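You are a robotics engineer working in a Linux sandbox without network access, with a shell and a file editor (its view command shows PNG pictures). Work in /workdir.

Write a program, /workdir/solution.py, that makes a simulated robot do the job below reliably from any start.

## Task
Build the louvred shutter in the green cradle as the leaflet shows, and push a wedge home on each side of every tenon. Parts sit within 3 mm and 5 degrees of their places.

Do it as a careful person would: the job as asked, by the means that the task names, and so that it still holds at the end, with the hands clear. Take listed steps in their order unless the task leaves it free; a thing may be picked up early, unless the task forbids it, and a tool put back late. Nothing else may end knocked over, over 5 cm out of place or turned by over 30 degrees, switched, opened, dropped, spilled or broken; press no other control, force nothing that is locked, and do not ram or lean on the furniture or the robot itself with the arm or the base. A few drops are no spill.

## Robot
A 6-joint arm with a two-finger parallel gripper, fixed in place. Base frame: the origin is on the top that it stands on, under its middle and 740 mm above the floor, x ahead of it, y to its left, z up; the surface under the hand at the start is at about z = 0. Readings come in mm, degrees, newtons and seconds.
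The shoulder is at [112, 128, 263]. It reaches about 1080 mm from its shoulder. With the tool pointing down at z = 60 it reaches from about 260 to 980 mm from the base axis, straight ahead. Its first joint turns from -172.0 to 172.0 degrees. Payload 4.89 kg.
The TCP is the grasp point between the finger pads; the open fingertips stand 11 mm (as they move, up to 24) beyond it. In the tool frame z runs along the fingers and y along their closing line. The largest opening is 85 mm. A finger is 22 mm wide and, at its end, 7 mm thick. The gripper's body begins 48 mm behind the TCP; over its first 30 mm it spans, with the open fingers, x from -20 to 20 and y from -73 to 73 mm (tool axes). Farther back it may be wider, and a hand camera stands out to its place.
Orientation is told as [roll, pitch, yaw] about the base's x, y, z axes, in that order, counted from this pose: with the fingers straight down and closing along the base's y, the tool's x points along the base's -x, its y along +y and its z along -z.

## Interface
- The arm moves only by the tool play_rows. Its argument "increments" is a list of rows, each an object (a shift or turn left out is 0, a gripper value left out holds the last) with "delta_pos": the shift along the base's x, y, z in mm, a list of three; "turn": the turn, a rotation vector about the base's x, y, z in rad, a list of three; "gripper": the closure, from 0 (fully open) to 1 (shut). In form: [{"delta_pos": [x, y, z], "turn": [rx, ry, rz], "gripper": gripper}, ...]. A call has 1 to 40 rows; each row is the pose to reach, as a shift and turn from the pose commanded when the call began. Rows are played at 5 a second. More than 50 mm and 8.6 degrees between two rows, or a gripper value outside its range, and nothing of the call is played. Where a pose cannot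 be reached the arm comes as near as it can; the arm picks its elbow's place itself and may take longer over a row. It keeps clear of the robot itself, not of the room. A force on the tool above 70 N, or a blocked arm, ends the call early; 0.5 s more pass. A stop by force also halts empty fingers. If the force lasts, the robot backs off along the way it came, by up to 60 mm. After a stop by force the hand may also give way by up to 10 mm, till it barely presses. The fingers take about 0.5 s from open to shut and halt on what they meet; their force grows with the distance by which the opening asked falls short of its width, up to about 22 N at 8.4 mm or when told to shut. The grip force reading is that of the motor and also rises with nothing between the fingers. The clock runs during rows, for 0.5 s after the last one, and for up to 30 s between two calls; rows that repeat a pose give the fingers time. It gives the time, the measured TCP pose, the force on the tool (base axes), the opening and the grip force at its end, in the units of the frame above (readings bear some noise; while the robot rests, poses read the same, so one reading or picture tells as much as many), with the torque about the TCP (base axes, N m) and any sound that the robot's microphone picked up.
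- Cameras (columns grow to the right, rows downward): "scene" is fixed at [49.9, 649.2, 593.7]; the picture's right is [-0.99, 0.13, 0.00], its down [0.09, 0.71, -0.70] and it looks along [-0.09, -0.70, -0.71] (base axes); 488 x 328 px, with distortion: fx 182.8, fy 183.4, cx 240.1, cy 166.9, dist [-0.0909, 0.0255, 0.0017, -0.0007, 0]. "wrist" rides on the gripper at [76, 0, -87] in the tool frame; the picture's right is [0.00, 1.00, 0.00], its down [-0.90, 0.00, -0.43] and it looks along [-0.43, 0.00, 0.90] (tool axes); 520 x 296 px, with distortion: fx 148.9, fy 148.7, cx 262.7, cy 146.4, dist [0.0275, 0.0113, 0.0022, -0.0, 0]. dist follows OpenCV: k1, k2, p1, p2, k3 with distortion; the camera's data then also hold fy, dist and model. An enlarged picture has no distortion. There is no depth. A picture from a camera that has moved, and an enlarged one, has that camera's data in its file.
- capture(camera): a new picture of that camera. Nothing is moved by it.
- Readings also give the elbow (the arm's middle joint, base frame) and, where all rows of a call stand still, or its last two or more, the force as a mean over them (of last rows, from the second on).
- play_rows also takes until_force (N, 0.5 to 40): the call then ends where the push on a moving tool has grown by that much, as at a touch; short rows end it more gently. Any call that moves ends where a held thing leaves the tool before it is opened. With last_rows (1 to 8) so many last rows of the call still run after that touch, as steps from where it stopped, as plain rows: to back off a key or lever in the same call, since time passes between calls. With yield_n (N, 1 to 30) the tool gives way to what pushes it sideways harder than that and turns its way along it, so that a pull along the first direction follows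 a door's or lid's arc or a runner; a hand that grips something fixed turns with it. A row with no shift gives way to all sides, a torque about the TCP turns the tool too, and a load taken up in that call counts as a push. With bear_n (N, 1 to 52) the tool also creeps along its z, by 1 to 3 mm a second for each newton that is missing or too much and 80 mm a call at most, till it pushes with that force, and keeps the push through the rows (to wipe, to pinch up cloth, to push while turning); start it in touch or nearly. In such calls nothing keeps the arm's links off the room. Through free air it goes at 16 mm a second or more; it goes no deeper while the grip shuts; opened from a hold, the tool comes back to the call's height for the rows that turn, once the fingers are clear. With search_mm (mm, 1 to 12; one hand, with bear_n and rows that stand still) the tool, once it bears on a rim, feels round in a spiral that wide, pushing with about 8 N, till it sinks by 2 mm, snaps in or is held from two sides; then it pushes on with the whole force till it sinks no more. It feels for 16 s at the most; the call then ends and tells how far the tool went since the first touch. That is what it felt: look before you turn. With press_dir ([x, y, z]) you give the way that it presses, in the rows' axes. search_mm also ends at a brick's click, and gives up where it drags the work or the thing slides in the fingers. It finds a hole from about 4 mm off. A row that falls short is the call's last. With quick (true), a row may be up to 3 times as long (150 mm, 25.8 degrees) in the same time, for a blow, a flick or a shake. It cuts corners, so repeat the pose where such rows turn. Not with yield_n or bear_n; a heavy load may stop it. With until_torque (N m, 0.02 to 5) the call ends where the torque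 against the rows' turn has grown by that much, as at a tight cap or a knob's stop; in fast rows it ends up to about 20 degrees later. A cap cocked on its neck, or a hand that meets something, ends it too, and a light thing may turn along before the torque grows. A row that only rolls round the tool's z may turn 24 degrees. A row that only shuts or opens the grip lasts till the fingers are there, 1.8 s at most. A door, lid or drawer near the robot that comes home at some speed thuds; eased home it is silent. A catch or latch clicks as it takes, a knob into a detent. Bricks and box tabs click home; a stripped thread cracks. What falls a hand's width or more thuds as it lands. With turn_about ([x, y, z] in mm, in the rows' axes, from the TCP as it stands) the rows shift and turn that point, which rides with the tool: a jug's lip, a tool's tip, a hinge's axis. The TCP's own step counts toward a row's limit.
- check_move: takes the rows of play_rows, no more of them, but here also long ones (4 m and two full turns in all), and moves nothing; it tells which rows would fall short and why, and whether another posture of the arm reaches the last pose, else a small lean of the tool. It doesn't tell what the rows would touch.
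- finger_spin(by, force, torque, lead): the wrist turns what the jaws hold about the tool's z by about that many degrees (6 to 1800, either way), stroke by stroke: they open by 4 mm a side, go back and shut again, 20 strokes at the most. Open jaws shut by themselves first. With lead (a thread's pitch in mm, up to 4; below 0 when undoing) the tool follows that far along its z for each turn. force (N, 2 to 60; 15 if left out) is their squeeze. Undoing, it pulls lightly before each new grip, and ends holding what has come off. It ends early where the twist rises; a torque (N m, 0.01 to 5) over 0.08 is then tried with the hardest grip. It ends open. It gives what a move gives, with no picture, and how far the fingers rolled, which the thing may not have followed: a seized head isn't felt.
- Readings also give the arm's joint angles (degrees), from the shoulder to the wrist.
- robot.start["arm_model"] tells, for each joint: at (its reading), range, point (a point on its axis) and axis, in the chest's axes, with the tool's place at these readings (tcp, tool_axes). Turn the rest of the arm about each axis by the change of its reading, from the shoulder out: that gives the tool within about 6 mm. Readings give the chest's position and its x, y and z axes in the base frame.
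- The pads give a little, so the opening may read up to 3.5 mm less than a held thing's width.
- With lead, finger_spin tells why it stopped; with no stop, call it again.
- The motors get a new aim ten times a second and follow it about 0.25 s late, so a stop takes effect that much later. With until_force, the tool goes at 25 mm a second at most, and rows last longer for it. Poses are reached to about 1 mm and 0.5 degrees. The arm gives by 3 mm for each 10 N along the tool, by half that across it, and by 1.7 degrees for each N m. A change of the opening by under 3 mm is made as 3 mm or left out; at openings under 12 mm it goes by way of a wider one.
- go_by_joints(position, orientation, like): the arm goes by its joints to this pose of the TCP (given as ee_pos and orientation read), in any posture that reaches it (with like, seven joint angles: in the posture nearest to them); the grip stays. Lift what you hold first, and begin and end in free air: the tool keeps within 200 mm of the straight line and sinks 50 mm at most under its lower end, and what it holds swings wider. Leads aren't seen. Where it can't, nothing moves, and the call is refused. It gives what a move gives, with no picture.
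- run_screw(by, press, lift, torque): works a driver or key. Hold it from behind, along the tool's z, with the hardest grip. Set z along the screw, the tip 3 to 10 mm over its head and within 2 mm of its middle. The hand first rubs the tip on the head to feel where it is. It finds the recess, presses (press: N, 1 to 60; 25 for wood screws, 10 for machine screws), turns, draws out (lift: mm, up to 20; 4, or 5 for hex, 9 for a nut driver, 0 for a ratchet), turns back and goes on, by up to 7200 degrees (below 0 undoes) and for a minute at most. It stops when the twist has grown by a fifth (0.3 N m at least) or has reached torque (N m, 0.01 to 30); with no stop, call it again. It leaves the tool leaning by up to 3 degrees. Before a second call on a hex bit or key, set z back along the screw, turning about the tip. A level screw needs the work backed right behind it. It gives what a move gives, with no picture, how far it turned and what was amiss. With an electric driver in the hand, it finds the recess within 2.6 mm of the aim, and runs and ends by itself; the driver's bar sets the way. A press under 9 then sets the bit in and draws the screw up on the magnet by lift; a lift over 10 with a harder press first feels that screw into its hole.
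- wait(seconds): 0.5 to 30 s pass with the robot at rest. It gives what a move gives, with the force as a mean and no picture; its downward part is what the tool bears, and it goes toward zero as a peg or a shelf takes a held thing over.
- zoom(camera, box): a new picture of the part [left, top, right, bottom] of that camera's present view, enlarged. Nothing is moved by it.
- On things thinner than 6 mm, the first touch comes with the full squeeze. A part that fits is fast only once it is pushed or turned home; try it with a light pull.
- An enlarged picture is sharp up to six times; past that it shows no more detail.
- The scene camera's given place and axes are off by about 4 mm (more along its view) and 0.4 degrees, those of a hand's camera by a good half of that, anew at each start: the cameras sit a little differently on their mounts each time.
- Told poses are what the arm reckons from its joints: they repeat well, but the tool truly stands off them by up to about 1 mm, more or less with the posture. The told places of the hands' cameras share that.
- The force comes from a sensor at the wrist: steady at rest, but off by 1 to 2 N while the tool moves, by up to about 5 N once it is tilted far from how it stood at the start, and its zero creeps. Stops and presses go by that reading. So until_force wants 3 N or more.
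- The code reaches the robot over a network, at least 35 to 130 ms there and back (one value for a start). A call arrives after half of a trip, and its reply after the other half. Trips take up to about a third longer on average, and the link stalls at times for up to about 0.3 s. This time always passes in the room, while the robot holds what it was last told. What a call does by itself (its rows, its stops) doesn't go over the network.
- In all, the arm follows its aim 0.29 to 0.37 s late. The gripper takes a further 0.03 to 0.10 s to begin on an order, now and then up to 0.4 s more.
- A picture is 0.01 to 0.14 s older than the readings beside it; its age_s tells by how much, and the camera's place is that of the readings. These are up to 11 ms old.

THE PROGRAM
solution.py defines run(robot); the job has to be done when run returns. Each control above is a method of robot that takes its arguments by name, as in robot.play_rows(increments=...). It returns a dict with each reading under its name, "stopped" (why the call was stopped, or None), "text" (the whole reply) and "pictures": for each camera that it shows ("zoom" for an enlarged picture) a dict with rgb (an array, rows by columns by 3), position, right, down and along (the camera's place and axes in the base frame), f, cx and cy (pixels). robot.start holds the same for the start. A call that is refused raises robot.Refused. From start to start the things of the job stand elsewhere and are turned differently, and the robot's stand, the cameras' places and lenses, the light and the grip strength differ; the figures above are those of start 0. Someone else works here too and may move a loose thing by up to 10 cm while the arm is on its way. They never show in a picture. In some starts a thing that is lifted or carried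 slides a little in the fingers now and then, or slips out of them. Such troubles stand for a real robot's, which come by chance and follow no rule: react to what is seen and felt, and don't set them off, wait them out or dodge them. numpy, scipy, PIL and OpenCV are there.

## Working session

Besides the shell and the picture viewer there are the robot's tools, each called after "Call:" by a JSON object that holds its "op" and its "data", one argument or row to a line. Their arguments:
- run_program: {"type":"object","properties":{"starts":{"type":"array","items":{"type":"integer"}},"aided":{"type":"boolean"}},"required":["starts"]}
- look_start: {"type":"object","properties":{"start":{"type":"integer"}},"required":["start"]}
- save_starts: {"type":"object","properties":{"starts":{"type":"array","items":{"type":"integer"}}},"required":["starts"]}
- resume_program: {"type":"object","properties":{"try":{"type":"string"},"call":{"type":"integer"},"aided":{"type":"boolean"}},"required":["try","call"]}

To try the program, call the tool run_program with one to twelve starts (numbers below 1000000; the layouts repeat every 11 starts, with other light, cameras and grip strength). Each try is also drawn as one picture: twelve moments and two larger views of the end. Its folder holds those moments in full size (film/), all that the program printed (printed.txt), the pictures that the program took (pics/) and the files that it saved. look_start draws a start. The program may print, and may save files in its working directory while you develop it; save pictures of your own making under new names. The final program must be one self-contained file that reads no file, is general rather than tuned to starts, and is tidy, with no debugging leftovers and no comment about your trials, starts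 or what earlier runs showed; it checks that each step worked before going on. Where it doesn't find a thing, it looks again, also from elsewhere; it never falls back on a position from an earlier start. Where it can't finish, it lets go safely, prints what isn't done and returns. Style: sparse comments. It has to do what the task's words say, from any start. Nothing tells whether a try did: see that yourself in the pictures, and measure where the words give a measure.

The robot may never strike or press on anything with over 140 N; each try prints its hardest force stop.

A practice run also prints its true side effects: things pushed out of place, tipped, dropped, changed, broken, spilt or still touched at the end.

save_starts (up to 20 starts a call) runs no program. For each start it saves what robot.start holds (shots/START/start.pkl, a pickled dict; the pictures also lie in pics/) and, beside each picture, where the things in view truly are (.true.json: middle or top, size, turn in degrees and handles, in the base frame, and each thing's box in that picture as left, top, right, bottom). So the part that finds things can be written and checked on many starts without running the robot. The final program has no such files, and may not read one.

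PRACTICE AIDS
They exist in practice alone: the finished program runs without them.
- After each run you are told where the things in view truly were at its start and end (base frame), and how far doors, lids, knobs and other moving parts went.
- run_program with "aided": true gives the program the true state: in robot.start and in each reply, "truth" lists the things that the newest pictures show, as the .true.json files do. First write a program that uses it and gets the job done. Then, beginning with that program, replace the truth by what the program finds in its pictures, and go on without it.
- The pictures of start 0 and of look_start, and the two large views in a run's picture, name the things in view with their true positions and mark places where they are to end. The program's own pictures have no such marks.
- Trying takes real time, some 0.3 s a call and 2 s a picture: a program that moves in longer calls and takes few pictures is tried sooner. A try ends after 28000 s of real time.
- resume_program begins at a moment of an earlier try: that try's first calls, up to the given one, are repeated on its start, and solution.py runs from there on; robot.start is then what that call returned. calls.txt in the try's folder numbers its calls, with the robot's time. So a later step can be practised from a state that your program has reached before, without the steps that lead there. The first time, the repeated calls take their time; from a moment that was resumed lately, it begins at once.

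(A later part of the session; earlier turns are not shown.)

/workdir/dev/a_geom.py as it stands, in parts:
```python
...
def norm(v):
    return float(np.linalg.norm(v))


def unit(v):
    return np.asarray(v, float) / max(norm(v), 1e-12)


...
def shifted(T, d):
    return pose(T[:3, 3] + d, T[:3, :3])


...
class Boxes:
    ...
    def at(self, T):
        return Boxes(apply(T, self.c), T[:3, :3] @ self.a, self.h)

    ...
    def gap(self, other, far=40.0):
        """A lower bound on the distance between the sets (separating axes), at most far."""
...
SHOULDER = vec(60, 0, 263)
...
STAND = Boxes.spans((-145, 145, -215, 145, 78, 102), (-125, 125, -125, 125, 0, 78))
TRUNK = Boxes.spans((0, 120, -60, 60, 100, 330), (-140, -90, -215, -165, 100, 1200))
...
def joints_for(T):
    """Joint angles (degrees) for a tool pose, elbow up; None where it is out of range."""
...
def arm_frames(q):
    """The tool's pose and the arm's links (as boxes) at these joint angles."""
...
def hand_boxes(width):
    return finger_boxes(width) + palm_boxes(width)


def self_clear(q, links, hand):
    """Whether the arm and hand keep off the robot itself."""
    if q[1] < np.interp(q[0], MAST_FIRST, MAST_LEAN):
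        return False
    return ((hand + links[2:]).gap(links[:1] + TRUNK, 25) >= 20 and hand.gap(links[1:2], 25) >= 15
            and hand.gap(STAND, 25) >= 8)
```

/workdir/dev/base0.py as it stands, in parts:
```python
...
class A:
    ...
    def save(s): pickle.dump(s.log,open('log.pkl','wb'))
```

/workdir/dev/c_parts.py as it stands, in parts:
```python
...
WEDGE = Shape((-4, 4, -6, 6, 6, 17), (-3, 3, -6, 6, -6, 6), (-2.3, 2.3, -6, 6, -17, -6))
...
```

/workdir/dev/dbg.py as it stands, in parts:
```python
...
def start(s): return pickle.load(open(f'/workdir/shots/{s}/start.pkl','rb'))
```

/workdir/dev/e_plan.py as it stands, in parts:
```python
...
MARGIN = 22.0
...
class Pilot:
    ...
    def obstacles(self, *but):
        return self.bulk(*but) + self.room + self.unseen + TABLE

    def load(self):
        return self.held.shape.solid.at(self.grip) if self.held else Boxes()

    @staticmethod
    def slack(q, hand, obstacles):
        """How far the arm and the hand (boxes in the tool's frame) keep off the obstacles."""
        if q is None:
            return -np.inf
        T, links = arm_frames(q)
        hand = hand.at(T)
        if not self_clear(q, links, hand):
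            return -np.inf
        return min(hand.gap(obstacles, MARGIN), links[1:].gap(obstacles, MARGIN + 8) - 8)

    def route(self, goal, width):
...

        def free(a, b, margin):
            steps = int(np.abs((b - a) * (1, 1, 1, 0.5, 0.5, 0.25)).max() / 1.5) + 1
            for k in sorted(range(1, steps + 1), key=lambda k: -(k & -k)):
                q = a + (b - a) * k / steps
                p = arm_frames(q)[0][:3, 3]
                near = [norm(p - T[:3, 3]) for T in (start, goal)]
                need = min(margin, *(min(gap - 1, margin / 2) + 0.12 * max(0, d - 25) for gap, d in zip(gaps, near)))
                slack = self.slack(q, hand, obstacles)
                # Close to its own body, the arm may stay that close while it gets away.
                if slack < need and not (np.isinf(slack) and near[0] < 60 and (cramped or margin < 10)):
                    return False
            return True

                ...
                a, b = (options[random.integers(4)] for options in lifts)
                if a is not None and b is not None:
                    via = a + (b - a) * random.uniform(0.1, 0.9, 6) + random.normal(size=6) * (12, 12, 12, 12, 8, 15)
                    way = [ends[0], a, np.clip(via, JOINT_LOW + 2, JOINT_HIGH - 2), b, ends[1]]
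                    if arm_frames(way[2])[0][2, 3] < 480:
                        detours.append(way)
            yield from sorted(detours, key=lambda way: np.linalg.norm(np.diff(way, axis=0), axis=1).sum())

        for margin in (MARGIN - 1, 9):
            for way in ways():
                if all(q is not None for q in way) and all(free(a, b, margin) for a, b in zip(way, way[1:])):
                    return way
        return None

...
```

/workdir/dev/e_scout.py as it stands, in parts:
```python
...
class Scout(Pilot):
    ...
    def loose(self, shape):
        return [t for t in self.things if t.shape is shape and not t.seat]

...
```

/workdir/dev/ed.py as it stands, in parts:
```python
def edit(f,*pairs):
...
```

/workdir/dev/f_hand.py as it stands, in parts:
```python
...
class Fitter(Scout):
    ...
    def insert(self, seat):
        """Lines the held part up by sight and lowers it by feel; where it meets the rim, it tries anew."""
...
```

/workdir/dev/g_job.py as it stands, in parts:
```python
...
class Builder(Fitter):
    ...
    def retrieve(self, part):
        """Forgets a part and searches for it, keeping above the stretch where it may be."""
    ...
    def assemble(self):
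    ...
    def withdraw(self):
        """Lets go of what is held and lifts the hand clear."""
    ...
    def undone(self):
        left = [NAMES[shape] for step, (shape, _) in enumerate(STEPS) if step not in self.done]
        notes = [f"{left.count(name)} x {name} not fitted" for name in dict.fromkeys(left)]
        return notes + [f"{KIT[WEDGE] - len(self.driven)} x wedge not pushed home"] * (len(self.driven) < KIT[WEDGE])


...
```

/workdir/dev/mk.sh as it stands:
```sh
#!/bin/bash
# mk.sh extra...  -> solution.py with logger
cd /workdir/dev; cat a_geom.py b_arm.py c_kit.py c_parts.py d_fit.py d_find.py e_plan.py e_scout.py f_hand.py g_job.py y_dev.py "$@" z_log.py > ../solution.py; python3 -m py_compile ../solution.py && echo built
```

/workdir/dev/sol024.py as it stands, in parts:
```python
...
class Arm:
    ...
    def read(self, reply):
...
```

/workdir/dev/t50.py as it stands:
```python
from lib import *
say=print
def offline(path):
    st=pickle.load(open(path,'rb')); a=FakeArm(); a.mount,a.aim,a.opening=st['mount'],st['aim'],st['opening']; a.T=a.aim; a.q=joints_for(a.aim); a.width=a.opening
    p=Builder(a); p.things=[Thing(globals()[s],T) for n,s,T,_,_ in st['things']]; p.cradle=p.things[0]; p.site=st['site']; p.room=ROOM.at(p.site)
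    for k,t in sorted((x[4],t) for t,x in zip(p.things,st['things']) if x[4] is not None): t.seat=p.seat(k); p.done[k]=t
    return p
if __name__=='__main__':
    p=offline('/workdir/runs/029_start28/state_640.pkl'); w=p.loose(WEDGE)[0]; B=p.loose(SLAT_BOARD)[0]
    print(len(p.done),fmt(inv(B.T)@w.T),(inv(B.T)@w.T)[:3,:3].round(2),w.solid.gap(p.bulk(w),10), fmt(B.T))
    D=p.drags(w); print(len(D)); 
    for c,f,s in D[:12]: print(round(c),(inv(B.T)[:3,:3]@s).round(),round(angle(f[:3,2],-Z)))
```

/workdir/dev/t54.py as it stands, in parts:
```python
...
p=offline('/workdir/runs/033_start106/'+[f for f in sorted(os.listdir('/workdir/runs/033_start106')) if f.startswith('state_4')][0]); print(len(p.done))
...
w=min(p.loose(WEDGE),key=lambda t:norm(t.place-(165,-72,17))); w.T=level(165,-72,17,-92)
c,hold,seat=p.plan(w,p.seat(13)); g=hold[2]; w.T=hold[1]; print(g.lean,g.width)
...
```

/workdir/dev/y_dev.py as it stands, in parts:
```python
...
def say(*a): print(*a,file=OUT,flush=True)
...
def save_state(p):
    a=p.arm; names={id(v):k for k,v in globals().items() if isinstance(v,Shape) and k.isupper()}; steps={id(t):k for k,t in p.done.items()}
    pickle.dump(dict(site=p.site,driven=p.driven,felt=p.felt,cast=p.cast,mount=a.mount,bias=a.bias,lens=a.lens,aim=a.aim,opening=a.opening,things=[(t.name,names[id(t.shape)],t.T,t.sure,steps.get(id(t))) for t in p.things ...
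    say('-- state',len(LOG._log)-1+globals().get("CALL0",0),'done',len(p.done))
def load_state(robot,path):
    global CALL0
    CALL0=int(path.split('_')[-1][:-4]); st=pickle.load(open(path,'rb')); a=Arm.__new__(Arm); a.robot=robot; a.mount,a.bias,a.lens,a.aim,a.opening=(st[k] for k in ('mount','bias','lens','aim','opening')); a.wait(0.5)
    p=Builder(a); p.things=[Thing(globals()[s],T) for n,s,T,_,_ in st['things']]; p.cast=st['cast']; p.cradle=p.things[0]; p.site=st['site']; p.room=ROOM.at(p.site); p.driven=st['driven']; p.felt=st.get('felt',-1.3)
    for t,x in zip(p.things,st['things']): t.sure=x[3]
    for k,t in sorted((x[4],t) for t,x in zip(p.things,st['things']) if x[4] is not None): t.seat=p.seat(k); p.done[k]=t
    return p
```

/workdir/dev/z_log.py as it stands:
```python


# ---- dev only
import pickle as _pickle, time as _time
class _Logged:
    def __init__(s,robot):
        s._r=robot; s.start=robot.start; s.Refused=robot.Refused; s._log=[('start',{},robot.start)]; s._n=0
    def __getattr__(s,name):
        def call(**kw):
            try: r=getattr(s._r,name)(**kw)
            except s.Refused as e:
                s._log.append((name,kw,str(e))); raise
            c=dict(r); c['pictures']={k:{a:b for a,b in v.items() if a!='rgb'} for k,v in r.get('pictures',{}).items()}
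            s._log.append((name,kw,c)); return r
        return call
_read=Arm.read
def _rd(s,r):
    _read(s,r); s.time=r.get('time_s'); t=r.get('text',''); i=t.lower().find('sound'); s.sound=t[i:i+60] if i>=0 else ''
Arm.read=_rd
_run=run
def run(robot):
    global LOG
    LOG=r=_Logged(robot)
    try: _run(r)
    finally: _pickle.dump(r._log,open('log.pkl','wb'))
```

```bash
cd /workdir/dev; cat lib.py; cat t54.py; cat sm.py; cat dry.py | head -80; ls ../runs | tail -20; nproc; free -g
```

```text
# offline helper: from lib import *
import sys,os; sys.path.insert(0,'/workdir/dev')
from dbg import *
for _f in ('a_geom','b_arm','c_kit','c_parts','d_fit','d_find','e_plan','e_scout','f_hand','g_job'):
    if os.path.exists(f'/workdir/dev/{_f}.py'): exec(compile(open(f'/workdir/dev/{_f}.py').read(),f'/workdir/dev/{_f}.py','exec'))
class FakeArm:
    def __init__(s): s.mount=np.eye(4); s.width=85.; s.q=np.array([0,0,90,90,90,0.])
def loadpic(path,arm):
    d=json.load(open(path+'.json')); d['rgb']=np.array(Image.open(path+'.png').convert('RGB'))
    return Picture(d,arm)
def runpics(run,arm=None):
    """{file number: Picture}; .reading = last reply with a pose"""
    arm=arm or FakeArm(); L=pickle.load(open(f'/workdir/runs/{run}/log.pkl','rb')); out={}
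    files=[f[:-4] for f in sorted(glob.glob(f'/workdir/runs/{run}/pics/*.png'),key=lambda f:int(os.path.basename(f).split('_')[0])) if not os.path.basename(f).startswith('000')]
    last=None
    for k,(name,kw,r) in enumerate(L):
        if isinstance(r,str): continue
        if 'gripper_width' in r: arm.width=max(0,r['gripper_width']); last=r; arm.q=np.array(r['joint angles'])[[0,1,3,4,5,6]]
        if name in('capture','zoom') and files:
            f=files.pop(0); n=int(os.path.basename(f).split('_')[0])
            out[n]=loadpic(f,None if kw.get('camera')=='scene' else arm); out[n].reading=last; out[n].truth=r.get('truth')
    return out
def reading_pose(r):
    ro,pi,ya=r['orientation']; return pose(r['ee_pos'],rot(Z,ya)@rot(Y,pi)@rot(X,ro)@DOWN)
if os.path.exists('/workdir/pics/m.png'): os.remove('/workdir/pics/m.png')
def show(pic,items=(),s=2,fit=None,text=None):
    im=cv2.resize(pic.rgb,None,fx=s,fy=s,interpolation=cv2.INTER_CUBIC)
    for it in items:
        shape,T=it[:2]; col=it[2] if len(it)>2 else (0,255,0)
        P=edge_points(shape,T,pic,it[3] if len(it)>3 else Boxes())[0]
        for uv in (pic.project(P)[0]+.5)*s-.5: cv2.circle(im,tuple(np.round(uv*8).astype(int)),7,col,-1,cv2.LINE_AA,3)
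    if text: cv2.putText(im,text,(4,14),0,.5,(255,255,0),1,cv2.LINE_AA)
    return im
def fmt(T): return f"{np.round(T[:3,3],2)} rv{np.degrees(log_rot(T[:3,:3])).round(2)}"
def rect(pic,F,xr,yr,k=4,grid=10):
    """rectified view in the xy plane of frame F"""
    gx,gy=np.meshgrid(np.arange(xr[0],xr[1],1/k),np.arange(yr[1],yr[0],-1/k))
    uv=pic.project(apply(F,np.dstack([gx,gy,0*gx])))[0].astype(np.float32)
    im=cv2.remap(pic.rgb,uv[...,0],uv[...,1],cv2.INTER_CUBIC)
    if grid:
        for x in range(int(np.ceil(xr[0]/grid))*grid,xr[1],grid):
            for y in range(int(np.ceil((yr[0]+1)/grid))*grid,yr[1],grid):
                cv2.circle(im,(int((x-xr[0])*k),int((yr[1]-y)*k)),2 if x%(5*grid)==0 and y%(5*grid)==0 else 0,(255,0,255) if x and y else (0,255,255),-1)
    return im
from t50 import *
p=offline('/workdir/runs/033_start106/'+[f for f in sorted(os.listdir('/workdir/runs/033_start106')) if f.startswith('state_4')][0]); print(len(p.done))
L=pickle.load(open('/workdir/runs/033_start106/log.pkl','rb')); r=L[439][2]; print(r['ee_pos'],r['orientation'],r['joint angles'])
w=min(p.loose(WEDGE),key=lambda t:norm(t.place-(165,-72,17))); w.T=level(165,-72,17,-92)
c,hold,seat=p.plan(w,p.seat(13)); g=hold[2]; w.T=hold[1]; print(g.lean,g.width)
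p.held,p.grip=w,inv(g.tool); a=p.arm; a.width=9
for rise in (0,20,45):
    a.aim=shifted(w.T@g.pick,rise*Z); a.q=joints_for(a.aim); goal=shifted(seat.T,41*Z)@g.tool
    print(rise,a.q,joints_for(goal),p.slack(a.q,hand_boxes(9)+p.load(),p.obstacles()),p.slack(joints_for(goal),hand_boxes(9)+p.load(),p.obstacles()),p.route(goal,9) is not None)
# compact summary of runs' notes: one token per handling
import sys,re,glob
for pat in sys.argv[1:]:
  for d in sorted(glob.glob(f'/workdir/runs/{pat}')):
    out=[]; cur=None
    for l in open(d+'/notes.txt'):
        l=l.strip()
        if l.startswith('== grasp'):
            m=re.match(r'== grasp (\w)\w* ?\w* \[(.*?)\] (\S+) (\S+) (\S+) (\S+) .* to \[(.*?)\] call (\d+)',l)
            z=float(m[7].split()[2]); odd=float(m[3])>20
            out.append(m[1]+(f"({m[4]}{'s'+m[5] if m[5]!='0' else ''},w{m[6]},z{z:.0f}@{m[8]})" if odd else '')); 
        elif l.startswith('rim') : out[-1]+='.'
        elif l.startswith('== drag'): out.append('DRAG@'+l.split()[-1])
        elif l.startswith('!!'): out.append('<'+re.sub(r"Trouble|Lost|[()']|None|stopped in.*|the |call ",'',l[3:]).strip()+'>')
        elif l.startswith('after'):
            s=float(l.split()[-2])
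            if s<.5: out[-1]+=f'a{s}'
        elif l.startswith('retouch'): out.append('R'+l.split()[1][2:])
        elif l.startswith('cradle'): out.append('cal%.2f'%float(re.search(r'\] (0\.\d+)',l)[1]))
    print(d.split('/')[-1],' '.join(out))
# kinematic dry run of the whole job on the offline worlds
import lib,sys,time,pickle,traceback,os
from lib import *
from multiprocessing import Pool
WS=pickle.load(open('/workdir/dev/worlds.pkl','rb')); OUT=[]
class _L: _log=[]
lib.LOG=_L; lib.save_state=lambda p:None; lib.fm=lambda T:''
lib.say=lambda *a: OUT.append(' '.join(map(str,a))) if str(a[0])[:2]=='!!' else None
Pilot.st=lambda *a:None
class F:
    def __init__(s,sh,T,*a,**k): s.T=T; s.support=.8; s.count=50; s.doubt=0
lib.Fit=F
class Pic:
    def __init__(s,T): s.tool=T
class A(Arm):
    def __init__(s): s.width=s.opening=85.; s.aim=s.T=pose((500,0,300),tool_turn(0)); s.q=joints_for(s.T); s.mount=np.eye(4); s.force=np.zeros(3); s.squeeze=20; s.stopped=None; s.rows_=0
    def play(s,path,opening=None,**o):
        if opening is not None: s.opening=opening
        p=s.p; s.stopped=None
        if s.opening or not p.held: s.width=s.opening
        fr=sys._getframe(1); names=[]
        while fr and len(names)<3: names.append(fr.f_code.co_name); fr=fr.f_back
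        if names[0]=='pick' and opening==0: s.width=sys._getframe(1).f_locals['grasp'].width
        for T in path:
            for U in between(s.aim,T,49,8.5):
                q=joints_for(U); s.rows_+=1
                if q is None: OUT.append(f'LIMIT {names} {U[:3,3].round()}'); continue
                s.q=q; hand=hand_boxes(s.width).at(U); links=arm_frames(q)[1]
                if not self_clear(q,links,hand): OUT.append(f'SELF {names} {U[:3,3].round()}')
                for t in p.things:
                    if t is not p.held and norm(t.place-U[:3,3])>t.shape.size*.9*(t.shape in KIT)+12*(t.shape in KIT) and (hand+links[1:]).gap(t.solid,2)<-.7 and not (t.shape is CRADLE and 0): OUT.append(f'HIT {t.name} {names} {U[:3,3].round()}')
            s.aim=s.T=T
        return True
    def picture(s,*a): return Pic(s.T)
def touch(s,depth): s.arm.stopped='x'; return True
def bear(s,f,d): return True
def rec(s,part,pics): pass
Fitter.touch=touch; Fitter.bear=bear; Scout.recognise=rec
def seek(s,shape,near): raise StopIteration
Scout.seek=seek
def press(s,top,f,old=Fitter.press,**k): old(s,top,f,**k); return 0
Fitter.press=press
def drag(s,part,first,shift,old=Fitter.drag):
    T=part.T; s.arm.force[2]=7; old(s,part,first,shift); s.arm.force[2]=0; part.T=shifted(T,.9*shift)
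Fitter.drag=drag
def reach(s,part,grasp,o,old=Fitter.reach_down): old(s,part,grasp,o); s.arm.play([part.T@grasp.pick]); return s.arm.T
Fitter.reach_down=reach
def one(n):
    OUT.clear(); t0=time.time(); a=A(); a.p=p=Builder(a); p.things=[Thing(getattr(lib,k),T) for k,T in WS[n]]; p.cradle=p.things[0]; p.site=p.things[1].T@inv(BEHIND); p.room=ROOM.at(p.site)
    for t in p.things[4:]:
        t.sure=t.shape is SLAT
        if t.shape is WEDGE and abs(t.T[2,2])<.12: t.T=p.at_rest(WEDGE,t.T)
    try: p.assemble(); p.withdraw()
    except StopIteration: OUT.append('ran out')
    except Exception: OUT.append(traceback.format_exc(limit=-1).replace("\n","")[-150:])
    return f"{n} done {len(p.done)} rows {a.rows_} {time.time()-t0:.0f}s "+' | '.join(list(dict.fromkeys(OUT))[:6])
if __name__=='__main__':
    for l in Pool(2).map(one,[int(a) for a in sys.argv[1:]] or range(11),1): print(l.replace("'",""))
025_start22
025_start25
026_start21
026_start22
027_start22
028_start22
029_start23
029_start25
029_start28
029_start30
029_start32
030_start30
031_start30
032_start30
033_start101
033_start103
033_start104
033_start105
033_start106
033_start108
2
               total        used        free      shared  buff/cache   available
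Mem:               3           0           3           0           0           3
Swap:              0           0           0
```

```bash
cd /workdir/dev; ./mk.sh; sed -i 's/p.drags(w)/p.shoves(w)/' t50.py; export OMP_NUM_THREADS=1; time python3 t50.py; time python3 t54.py
```

```text
built
18 [ 46.31 -91.53  11.79] rv[ 64.94  67.07 -69.76] [[ 0.    1.    0.03]
 [-0.07  0.03 -1.  ]
 [-1.    0.    0.07]] 0.13694366715713713 [ 360.93 -117.18   -0.  ] rv[  -0.     -0.   -133.57]
7
44 [ -0. -30.   0.] 28
44 [-0. 30.  0.] 28
52 [ -0. -60.   0.] 28
54 [-0. 60.  0.] 28
64 [-0. 90.  0.] 28
74 [ -0. 120.   0.] 28
84 [ -0. 150.   0.] 28
13
[246.8, -84.5, 93.8] [-0.2, 38.1, -45.0] [-55.5, 6.4, 0.0, 143.7, 112.5, 96.7, -8.3]
38 8.6
0 [-44.05565166  15.95456199 157.13553662 142.97206478 114.35582299
 -35.40959999] [-3.79810425 41.72444879 63.52536288 74.72203194 66.18023944 34.40568775] 2.1316282072803006e-14 22.0 False
20 [-44.05565166   9.20062495 156.61925036 135.70184148 114.35582299
 -35.40959999] [-3.79810425 41.72444879 63.52536288 74.72203194 66.18023944 34.40568775] 12.000000000000064 22.0 False
45 [-44.05565166   1.32304047 155.51757748 126.72258412 114.35582299
 -35.40959999] [-3.79810425 41.72444879 63.52536288 74.72203194 66.18023944 34.40568775] -inf 22.0 True
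real	0m7.338s
user	0m7.061s
sys	0m0.111s

real	0m3.570s
user	0m3.449s
sys	0m0.068s
```

```bash
cd /workdir/dev; cat > t55.py <<'E'
exec(open('t54.py').read().split('for rise')[0])
a.aim=shifted(w.T@g.pick,20*Z); a.q=joints_for(a.aim); goal=shifted(seat.T,41*Z)@g.tool
hand=hand_boxes(9)+p.load(); ob=p.obstacles()
print(a.aim[:3,3], a.aim[:3,2], goal[:3,3])
inward=unit((SHOULDER-a.aim[:3,3])*(1,1,0))
for dz in range(0,140,20):
    row=[]
    for out in range(0,140,20):
        T=shifted(a.aim,dz*Z-out*inward); q=joints_for(T)
        if q is None: row.append('  None'); continue
        _,links=arm_frames(q); h=hand.at(T)
        row.append(f"{(h+links[2:]).gap(links[:1]+TRUNK,25):3.0f}/{h.gap(links[1:2],25):2.0f}/{h.gap(STAND,25):2.0f}/{p.slack(q,hand,ob):4.0f}")
    print(dz,*row)
E
OMP_NUM_THREADS=1 python3 t55.py
```

```text
13
[246.8, -84.5, 93.8] [-0.2, 38.1, -45.0] [-55.5, 6.4, 0.0, 143.7, 112.5, 96.7, -8.3]
38 8.6
[184.22960857 -72.67151273  61.5205548 ] [-0.61528643  0.02148628 -0.78801075] [708.65140275 189.22306138 235.5205548 ]
0  22/18/24/  12  25/18/25/  12  25/18/25/  12  25/17/25/  10  25/17/25/   5  25/16/25/  -0  25/16/25/  -2
20  22/14/14/-inf  25/15/25/-inf  25/15/25/-inf  25/15/25/-inf  25/15/25/-inf  25/14/25/-inf  25/14/25/-inf
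40  22/11/14/-inf  25/12/25/-inf  25/12/25/-inf  25/13/25/-inf  25/13/25/-inf  25/13/25/-inf  25/13/25/-inf
60  25/ 9/14/-inf  25/10/25/-inf  25/11/25/-inf  25/11/25/-inf  25/11/25/-inf  25/11/25/-inf  25/12/25/-inf
80  25/ 8/14/-inf  25/ 9/25/-inf  25/ 9/25/-inf  25/11/25/-inf  25/12/25/-inf  25/13/25/-inf  25/15/25/-inf
100  25/11/18/-inf  25/12/25/-inf  25/13/25/-inf  25/14/25/-inf  25/15/25/  22  25/17/25/  22  25/18/25/  22
120  23/15/25/-inf  25/16/25/  22  25/17/25/  22  25/18/25/  22  25/19/25/  22  25/19/25/  22  25/20/25/  22
```

```bash
cd /workdir/dev; cat ed.py; cat > /tmp/e.py <<'E'
import sys; sys.path.insert(0,'/workdir/dev')
from ed import *
edit('a_geom.py',
 ('def self_clear(q, links, hand):','def self_clear(q, links, hand, leeway):'),
 ('''    return ((hand + links[2:]).gap(links[:1] + TRUNK, 25) >= 20 and hand.gap(links[1:2], 25) >= 15
            and hand.gap(STAND, 25) >= 8)''','''    return ((hand + links[2:]).gap(links[:1] + TRUNK, 25) >= 20 - leeway and hand.gap(links[1:2], 25) >= 15 - leeway
            and hand.gap(STAND, 25) >= 8 - leeway / 2)'''))
edit('e_plan.py',
 ('def slack(q, hand, obstacles):','def slack(q, hand, obstacles, leeway=0):'),
 ('self_clear(q, links, hand):','self_clear(q, links, hand, leeway):'),
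 ('def free(a, b, margin):','def free(a, b, margin, leeway):'),
 ('''                slack = self.slack(q, hand, obstacles)
''','''                slack = self.slack(q, hand, obstacles, leeway)
'''),
 ('near[0] < 60 and (cramped or margin < 10)):','near[0] < 60 and cramped):'),
 ('for margin in (MARGIN - 1, 9):','for limits in ((MARGIN - 1, 0), (9, 0), (7, 9)):'),
 ('free(a, b, margin) for a','free(a, b, *limits) for a'))
E
python3 /tmp/e.py; sed -i 's/self_clear(q,links,hand)/self_clear(q,links,hand,9)/' dry.py; time OMP_NUM_THREADS=1 python3 t54.py
```

```text
def edit(f,*pairs):
    s=open(f).read()
    for a,b in pairs:
        if isinstance(a,tuple):
            i=s.index(a[0]); j=s.index(a[1],i); s=s[:i]+b+s[j:]
        else:
            assert s.count(a)==1,(f,a,s.count(a)); s=s.replace(a,b)
    open(f,'w').write(s)
13
[246.8, -84.5, 93.8] [-0.2, 38.1, -45.0] [-55.5, 6.4, 0.0, 143.7, 112.5, 96.7, -8.3]
38 8.6
0 [-44.05565166  15.95456199 157.13553662 142.97206478 114.35582299
 -35.40959999] [-3.79810425 41.72444879 63.52536288 74.72203194 66.18023944 34.40568775] 2.1316282072803006e-14 22.0 False
20 [-44.05565166   9.20062495 156.61925036 135.70184148 114.35582299
 -35.40959999] [-3.79810425 41.72444879 63.52536288 74.72203194 66.18023944 34.40568775] 12.000000000000064 22.0 True
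45 [-44.05565166   1.32304047 155.51757748 126.72258412 114.35582299
 -35.40959999] [-3.79810425 41.72444879 63.52536288 74.72203194 66.18023944 34.40568775] -inf 22.0 True
real	0m4.530s
user	0m4.362s
sys	0m0.086s
```

```bash
cd /workdir/runs; for r in 033_start103 033_start105 033_start106; do echo $r; grep -n -e '-- state' -e '!!' -e '== drag' $r/notes.txt | awk -F: '{printf "%s | ", $2}' | cut -c1-1800 | sed 's/-- state //g'; echo; done; cat ../dev/e15.py ../dev/e17.py
```

```text
033_start103
39 done 0 | 69 done 1 | 89 done 2 | 113 done 3 | 139 done 4 | 163 done 5 | 189 done 6 | 213 done 7 | 236 done 8 | 258 done 9 | 293 done 10 | 321 done 11 | 368 done 12 | 405 done 13 | 449 done 14 | 469 done 15 | 489 done 16 | !! Trouble('the way was cut short') call 498 stopped in row 13 | !! Lost('the wedge is not in the fingers') call 498 stopped in row 13 | !! Lost('the wedge is not recognised') call 558 None | !! Lost('the wedge is not recognised') call 735 None | !! Lost('the wedge is not recognised') call 914 None | !! Lost('the wedge is not recognised') call 1093 None | 1352 done 17 | 1375 done 18 | !! Trouble('no wedge can be reached') call 1613 None | !! Trouble('no wedge can be reached') call 1852 None | !! Trouble('no wedge can be reached') call 2089 None | !! Trouble('no wedge can be reached') call 2326 None | !! Trouble('no wedge can be reached') call 2563 None | !! Trouble('no wedge can be reached') call 2800 None | !! Trouble('no wedge can be reached') call 3037 None | 

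033_start105
39 done 0 | 108 done 1 | 134 done 2 | 157 done 3 | 181 done 4 | 204 done 5 | 228 done 6 | 251 done 7 | 276 done 8 | 298 done 9 | 323 done 10 | 349 done 11 | 375 done 12 | 412 done 13 | 461 done 14 | 481 done 15 | 504 done 16 | 525 done 17 | 547 done 18 | == drag [263. -87.  12.] [ 65. -62.   0.] 28 call 548 | !! Lost('the wedge is not where it was seen') call 567 None | == drag [263. -88.  13.] [ 109. -103.    0.] 28 call 591 | == drag [265. -88.  11.] [ 65. -62.   0.] 28 call 600 | !! Lost('the wedge is not where it was seen') call 618 None | == drag [266. -90.  12.] [ 65. -62.   0.] 28 call 640 | !! Lost('the wedge is not where it was') call 642 None | == drag [ 311. -118.   11.] [ 22. -21.   0.] 15 call 668 | == drag [ 313. -119.   12.] [ 109. -103.    0.] 15 call 683 | !! Lost('the wedge is not where it was seen') call 706 None | == drag [ 315. -123.   12.] [ 22. -21.   0.] 15 call 730 | == drag [ 317. -122.   12.] [ 22. -21.   0.] 15 call 745 | == drag [ 320. -125.   12.] [ 16. -26.   0.] 28 call 760 | == drag [ 320. -126.   11.] [ 109. -103.    0.] 0 call 769 | !! Lost('the wedge is not where it was seen') call 792 None | 

033_start106
39 done 0 | 72 done 1 | 94 done 2 | 119 done 3 | 143 done 4 | 167 done 5 | 190 done 6 | 215 done 7 | 241 done 8 | 265 done 9 | 298 done 10 | 325 done 11 | 372 done 12 | 408 done 13 | !! Trouble('no free way') call 439 None | 494 done 14 | 515 done 15 | 538 done 16 | 558 done 17 | 588 done 18 | 610 done 19 | 771 done 18 | !! Lost('the wedge is not where it was seen') call 776 None | !! Lost('the wedge is not where it was seen') call 968 None | !! Lost('the wedge is not where it was seen') call 1162 None | !! Lost('the wedge is not where it was seen') call 1352 None | !! Lost('the wedge is not where it was seen') call 1544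 None | !! Lost('the wedge is not recognised') call 1698 None | !! Lost('the wedge is not recognised') call 1868 None | 

def run(robot):
    p=load_state(robot,'/workdir/runs/029_start30/state_193.pkl'); a=p.arm
    seat=p.seat(2); part,hold,seat=p.next_move(SLAT,seat); p.pick(part,hold)
    hover=shifted(seat.T,(seat.depth+30)*Z+seat.hover); p.travel(hover@inv(p.grip)); goal=p.sight(seat,seat.T)
    p.line(shifted(goal,(seat.depth+6)*Z)@inv(p.grip),5,until_force=4)
    for mode in ('search','wiggle'):
      for nudge in [(0,0),(0,0.8),(0,-0.8),(1,0),(-1.5,1.5),(1.5,-1.5)]:
        goal=p.sight(seat,goal,0.4)
        p.servo(shifted(goal@pose((*nudge,0)),(seat.depth+3)*Z)); p.line(shifted(a.aim,-9*Z),1.2,until_force=4)
        h=p.height_over(goal)-seat.depth; t=a.time
        if h>-4:
            if mode=='search':
                r=robot.play_rows(increments=a.rows([a.aim]*2),bear_n=10,search_mm=3,press_dir=[0,0,-1]); a.read(r); a.aim=a.T.copy()
                print('   ',r['text'][:260].replace('\n',' '))
            else:
                c=shifted(a.T,-3.5*Z)
                for rad in (1.2,2.4):
                    a.play([c]+[shifted(c,rad*(rot(Z,k*60)@X)) for k in range(7)]+[c])
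                    print('    wig',rad,round(p.height_over(goal)-seat.depth,1),a.force)
                    if p.height_over(goal)-seat.depth<-2.5: break
        print(mode,nudge,'h',round(h,1),'->',round(p.height_over(goal)-seat.depth,1),'dt',round(a.time-t,1),'F',a.force,'xy',(inv(goal)@a.T@p.grip)[:2,3])
        p.line(shifted(a.T,max(4,seat.depth+5-p.height_over(goal))*Z),3)
def run(robot):
    import re
    a=Arm.__new__(Arm); a.robot=robot; a.bias=np.eye(4); a.opening=52.; a.wait(0.5); a.aim=a.T.copy(); home=a.T.copy(); out=[]
    for k in range(16):
        for mode in ('step','direct'):
            y=(0,0.7,-0.7,1.5,-1.5,3,-3,0)[k%8]
            a.play([home@pose((0,y,0))]*3,52); n=[]
            if mode=='step':
                rows=[]
                for w in (44,40,36,32,0,0): a.opening=w; rows+=a.rows([a.aim])
                r=robot.play_rows(increments=rows); a.read(r)
                if a.stopped: a.aim=a.T.copy()
            else: a.play([a.aim]*4,0)
            out.append(mode[0]+('!' if a.stopped else '')+f"{a.force[2]:.0f}")
    print(' '.join(out))
```

```bash
cd /workdir/dev; grep -A12 -- '-- state 489' ../runs/033_start103/notes.txt | cut -c1-200; cat > e18.py <<'E'
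def run(robot):
    t=robot.start['time_s']; cases=[('033_start103',489,498),('033_start105',547,547),('033_start106',610,610)]
    def when(c):
        L=pickle.load(open(f'/workdir/runs/{c[0]}/log.pkl','rb')); return norm(np.array([x[2] for x in L[:c[2]+1] if 'ee_pos' in x[2]][-1]['ee_pos'])-robot.start['ee_pos'])
    c=min(cases,key=when); say(c)
    p=load_state(robot,f'/workdir/runs/{c[0]}/state_{c[1]}.pkl'); a=p.arm
    globals()['CALL0']=c[2]
    try:
        if c[0].endswith('103'):
            a.aim=a.T.copy(); a.opening=0
            line=[l for l in open(f'/workdir/runs/{c[0]}/notes.txt') if l.startswith('== grasp') and int(l.split()[-1])<498][-1]
            xyz=np.array(line.split('[')[1].split(']')[0].split(),float)
            w=min(p.loose(WEDGE),key=lambda t:norm(t.place-xyz)); w.T=shifted(a.T,0*Z); p.retrieve(w)
        p.assemble()
    except Trouble as e: print('Stopped',e)
    p.withdraw(); print(p.undone())
E
./mk.sh e18.py
```

```text
-- state 489 done 16
== grasp wedge [ 467. -259.   17.] 3.2 0 0 11.6 [ 0.  0. 15.] to [618. 122. 170.] call 490
pre wedge [-0.9 -1.1 0. ][ 0.1 -0. -0.4] 0.8 51
    down  t 810 aim-p [-0.7 -0.2  0.2] F [-0.4  0.   0.5] w 29.5  
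    shut  t 811 aim-p [-0.7 -0.2  0. ] F [-0.3 -0.2  0.8] w 11.5  
    lift  t 813 aim-p [-0.6 -0.4  0.3] F [-0.2  0.3 -0.2] w 11.5  
!! Trouble('the way was cut short') call 498 stopped in row 13: the held thing left the tool; the commanded pose is now the measured one
!! Lost('the wedge is not in the fingers') call 498 stopped in row 13: the held thing left the tool; the commanded pose is now the measured one
hunt wedge -1.0 False
hunt wedge 0.11 [1050.3 63.2 22.8][ -3.1 -5.1 -69. ]
hunt wedge 0.22 [ 58.5 -195.8 14.3][-51.7 -75.3 -62.3]
inspect wedge 0.38 ['0.21+-1.65', '0.21+-1.58', '0.23+-1.67', '0.25+-1.67', '0.18+-1.66', '0.18+-1.63', '0.23+-1.73', '0.23+-1.70'] [ 35.3 -217.4 18. ][ 45.3 -96.8 -117. ] tilt 83.0
!! Lost('the wedge is not recognised') call 558 None
built
```

Call:
{"op": "resume_program", "data": {
  "try": "033_start105",
  "call": 547,
  "aided": true
}}

```text
start 105: the program ran to its end; ended at 965 s after 26 calls; force stops 0; side effects: none; picture: runs/034_start105/film.png
truly, at the start (base frame, mm): lower stile middle [827.0, 387.0, 23.0], turned -41.0 degrees; upper stile middle [876.0, 442.0, 23.0], turned -41.0 degrees; tenoned rail middle [684.0, 390.0, 76.0], turned -131.0 degrees; tenoned rail middle [766.0, 318.0, 76.0], turned -131.0 degrees; tenoned rail middle [848.0, 245.0, 76.0], turned -131.0 degrees; oak slat middle [322.0, 17.0, 64.0], turned -134.0 degrees; oak slat middle [275.0, -33.0, 64.0], turned -134.0 degrees; oak slat middle [380.0, -39.0, 64.0], turned -134.0 degrees; oak slat middle [333.0, -88.0, 64.0], turned -134.0 degrees; oak slat middle [438.0, -94.0, 64.0], turned -134.0 degrees; oak slat middle [391.0, -143.0, 64.0], turned -134.0 degrees; oak slat middle [496.0, -149.0, 64.0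], turned -134.0 degrees; oak slat middle [449.0, -198.0, 64.0], turned -134.0 degrees; small walnut wedge middle [247.0, 118.0, 17.0], turned 12.0 degrees; small walnut wedge middle [263.0, -87.0, 11.0], turned -42.0 degrees; small walnut wedge middle [293.0, -152.0, 25.0], turned -44.0 degrees
truly, at the end (base frame, mm): lower stile middle [607.0, 113.0, 29.0], turned -135.0 degrees; upper stile middle [607.0, 113.0, 149.0], turned -135.0 degrees; tenoned rail middle [509.0, 16.0, 98.0], turned -135.0 degrees; tenoned rail middle [607.0, 113.0, 98.0], turned -135.0 degrees; tenoned rail middle [705.0, 210.0, 98.0], turned -135.0 degrees; small walnut wedge middle [245.0, -70.0, 11.0], turned -43.0 degrees; slat parts board middle [360.0, -117.0, 11.0], turned -134.0 degrees; shutter cradle middle [607.0, 113.0, 16.0], turned -135.0 degrees
Stopped no wedge can be reached
['1 x wedge not fitted', '6 x wedge not pushed home']
```

```bash
cd /workdir/runs; ls | tail -3; cut -c1-220 034_start105/notes.txt; cat 034_start105/printed.txt | tail -5
```

```text
033_start106
033_start108
034_start105
('033_start105', 547, 547)
-- state 548 done 18
== drag [263. -87.  12.] [-44.  41.   0.] 28 call 2
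pre wedge [ 0. -0.1 0.2][0.9 0.3 0.2] 0.81 42
    shove floor h=-4.5 t 899 aim-p [0. 0. 0.] F [-0.2  1.5  0.1] w 0.0 stopped in row 6: the force on the tool  
    shoved h=16.5 t 902 aim-p [0. 0. 0.] F [-1.1  0.8 -0.1] w 0.0 stopped in row 7: the force on the tool  
inspect wedge 0.93 ['0.70+0.86', '0.78+0.88', '0.29+0.08', '0.55+0.79', '0.48+0.80', '0.66+0.85', '0.35+0.42', '0.47+0.63'] [257.4 -81.4 12.4][-96.3 35.6 105.6] tilt 83.9
== drag [257. -81.  12.] [-44.  41.   0.] 28 call 14
pre wedge [0. 0.2 0. ][-0.6 1. 0.3] 0.8 41
    shove floor h=-4.6 t 923 aim-p [0. 0. 0.] F [0.  0.8 1.1] w 0.0 stopped in row 6: the force on the tool  
    shoved h=26.0 t 926 aim-p [0. 0. 0.] F [-0.6  0.7  2.7] w 0.0 stopped in row 10: the force on the tool 
inspect wedge 0.94 ['0.60+0.84', '0.68+0.84', '0.28+0.06', '0.55+0.78', '0.47+0.80', '0.65+0.85', '0.28+0.17', '0.48+0.63'] [245.3 -70.1 11.5][-93. 45.1 115. ] tilt 81.4
!! Trouble('no wedge can be reached') call 26 None
!! Trouble('no wedge can be reached') call 26 None
!! Trouble('no wedge can be reached') call 26 None
!! Trouble('no wedge can be reached') call 26 None
!! Trouble('no wedge can be reached') call 26 None
!! Trouble('no wedge can be reached') call 26 None
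!! Trouble('no wedge can be reached') call 26 None
!! Trouble('no wedge can be reached') call 26 None
!! Trouble('no wedge can be reached') call 26 None
!! Trouble('no wedge can be reached') call 26 None
Stopped no wedge can be reached
['1 x wedge not fitted', '6 x wedge not pushed home']
```

```bash
cd /workdir/dev; cat lg.py; python3 lg.py 034_start105 3 9 all | cut -c1-330; ls ../runs/034_start105/pics
```

```text
# lg.py run call [nlines]: the notes of the handling that holds that call, compactly
import sys,re
L=open(f'/workdir/runs/{sys.argv[1]}/notes.txt').read().splitlines(); c=int(sys.argv[2]); n=int(sys.argv[3]) if len(sys.argv)>3 else 30
i=max(k for k,l in enumerate(L) if l.startswith('==') and int(l.split()[-1])<=c)
out=[]
for l in L[i:]:
    if out and l.startswith('=='): break
    if re.match(r'\s+(servo|down|ease|lift)',l) and 'all' not in sys.argv: continue
    l=re.sub(r'stopped in row.*','STOP',l); l=re.sub(r' t \d+|aim-p \[0. 0. 0.\]| w [\d.]+(?= *(STOP|$))','',l) if 'shut' not in l else l
    if 'base' in l: l=re.sub(r' \[[^\[]*\]$','',l)
    out.append(re.sub(r'\s+',' ',l).replace('[ ','[').replace('-0. ','0 ').replace('0. ','0 ').strip())
print('\n'.join(out[:n]))
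== drag [263. -87. 12.] [-44. 41. 0.] 28 call 2
pre wedge [0 -0.1 0.2][0.9 0.3 0.2] 0.81 42
shove floor h=-4.5 F [-0.2 1.5 0.1] STOP
shoved h=16.5 F [-1.1 0.8 -0.1] STOP
inspect wedge 0.93 ['0.70+0.86', '0.78+0.88', '0.29+0.08', '0.55+0.79', '0.48+0.80', '0.66+0.85', '0.35+0.42', '0.47+0.63'] [257.4 -81.4 12.4][-96.3 35.6 105.6] tilt 83.9
598_zoom.json
598_zoom.png
601_zoom.json
601_zoom.png
610_zoom.json
610_zoom.png
612_zoom.json
612_zoom.png
614_zoom.json
614_zoom.png
622_zoom.json
622_zoom.png
624_zoom.json
624_zoom.png
```

```bash
cd /workdir/dev; python3 - <<'E'
import pickle
L=pickle.load(open('/workdir/runs/034_start105/log.pkl','rb'))
for k,(n,kw,r) in enumerate(L):
    if n=='play_rows': print(k,len(kw['increments']),kw.get('until_force'),r['ee_pos'],r['orientation'],r['contact_force'],r['ft_torque'],(r['stopped'] or '')[:150])
E
python3 - <<'E'
from PIL import Image
ims=[Image.open(f'/workdir/runs/034_start105/pics/{n}_zoom.png') for n in (598,610,622,624)]
w,h=ims[0].size; m=Image.new('RGB',(2*w,2*h))
for k,i in enumerate(ims): m.paste(i,((k%2)*w,(k//2)*h))
m.save('/workdir/pics/m.png'); print(m.size)
E
```

```text
2 12 None [293.3, -108.1, 60.6] [28.2, 0.0, 46.3] [0.7, 0.6, -0.2] [-0.09, 0.1, 0.08] 
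4 5 4 [293.4, -108.5, 38.7] [28.1, 0.0, 46.3] [0.5, 1.2, -0.4] [-0.15, 0.08, 0.1] 
5 6 4 [293.6, -108.3, 30.9] [28.1, 0.0, 46.3] [-0.2, 1.5, 0.1] [-0.17, -0.01, 0.08] stopped in row 6: the force on the tool changed by as much as was asked; the commanded pose now lies on the row's line, as far along as the tool got
6 1 None [293.6, -108.3, 32.9] [28.1, 0.0, 46.3] [-0.1, 1.3, -0.8] [-0.13, 0.04, 0.07] 
7 17 7 [281.3, -97.1, 33.3] [28.1, 0.0, 46.3] [-1.1, 0.8, -0.1] [-0.11, -0.12, 0.0] stopped in row 7: the force on the tool changed by as much as was asked; the commanded pose now lies on the row's line, as far along as the tool got
8 1 None [284.3, -98.8, 34.7] [28.1, 0.0, 46.3] [-0.5, 1.0, -0.1] [-0.13, -0.05, 0.03] 
9 4 None [283.8, -99.0, 59.7] [28.0, 0.0, 46.3] [-0.7, 0.0, -0.8] [0.02, -0.04, -0.04] 
10 7 None [344.9, -57.4, 73.8] [0.0, -0.1, 45.0] [0.3, -1.0, 0.0] [0.12, 0.04, 0.02] 
12 6 None [305.5, -103.2, 68.1] [15.8, 0.0, 15.1] [0.0, 0.3, -0.9] [-0.02, 0.02, 0.01] 
14 6 None [288.5, -102.6, 60.2] [27.7, 0.1, 46.6] [1.0, 1.2, 0.2] [-0.16, 0.13, 0.12] 
16 5 4 [287.8, -102.3, 38.0] [27.7, 0.1, 46.5] [0.1, 0.6, -0.2] [-0.07, 0.03, 0.06] 
17 6 4 [288.0, -102.4, 30.8] [27.7, 0.1, 46.5] [0.0, 0.8, 1.1] [-0.11, -0.02, 0.07] stopped in row 6: the force on the tool changed by as much as was asked; the commanded pose now lies on the row's line, as far along as the tool got
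18 1 None [288.2, -102.1, 33.1] [27.7, 0.1, 46.5] [-0.4, 0.6, -1.0] [-0.04, 0.01, 0.02] 
19 17 7 [269.4, -84.3, 34.0] [27.8, 0.2, 46.5] [-0.6, 0.7, 2.7] [-0.14, -0.05, 0.03] stopped in row 10: the force on the tool changed by as much as was asked; the commanded pose now lies on the row's line, as far along as the tool got
20 1 None [271.2, -86.5, 34.6] [27.7, 0.1, 46.5] [-0.4, 1.4, -0.5] [-0.16, -0.01, 0.06] 
21 4 None [271.2, -86.7, 60.3] [27.7, 0.1, 46.5] [0.0, 0.9, -0.6] [-0.08, 0.04, 0.05] 
22 4 None [314.4, -30.0, 77.1] [16.4, 0.1, 45.1] [0.0, 0.2, 0.2] [-0.03, -0.01, 0.01] 
24 6 None [291.8, -91.2, 68.6] [16.3, 0.2, 14.9] [0.2, 0.1, 0.0] [-0.03, 0.04, 0.03] 
26 4 None [291.3, -90.7, 158.1] [16.1, 0.2, 14.9] [-0.7, 0.7, -0.9] [-0.08, -0.08, -0.01] 
(1040, 590)
```

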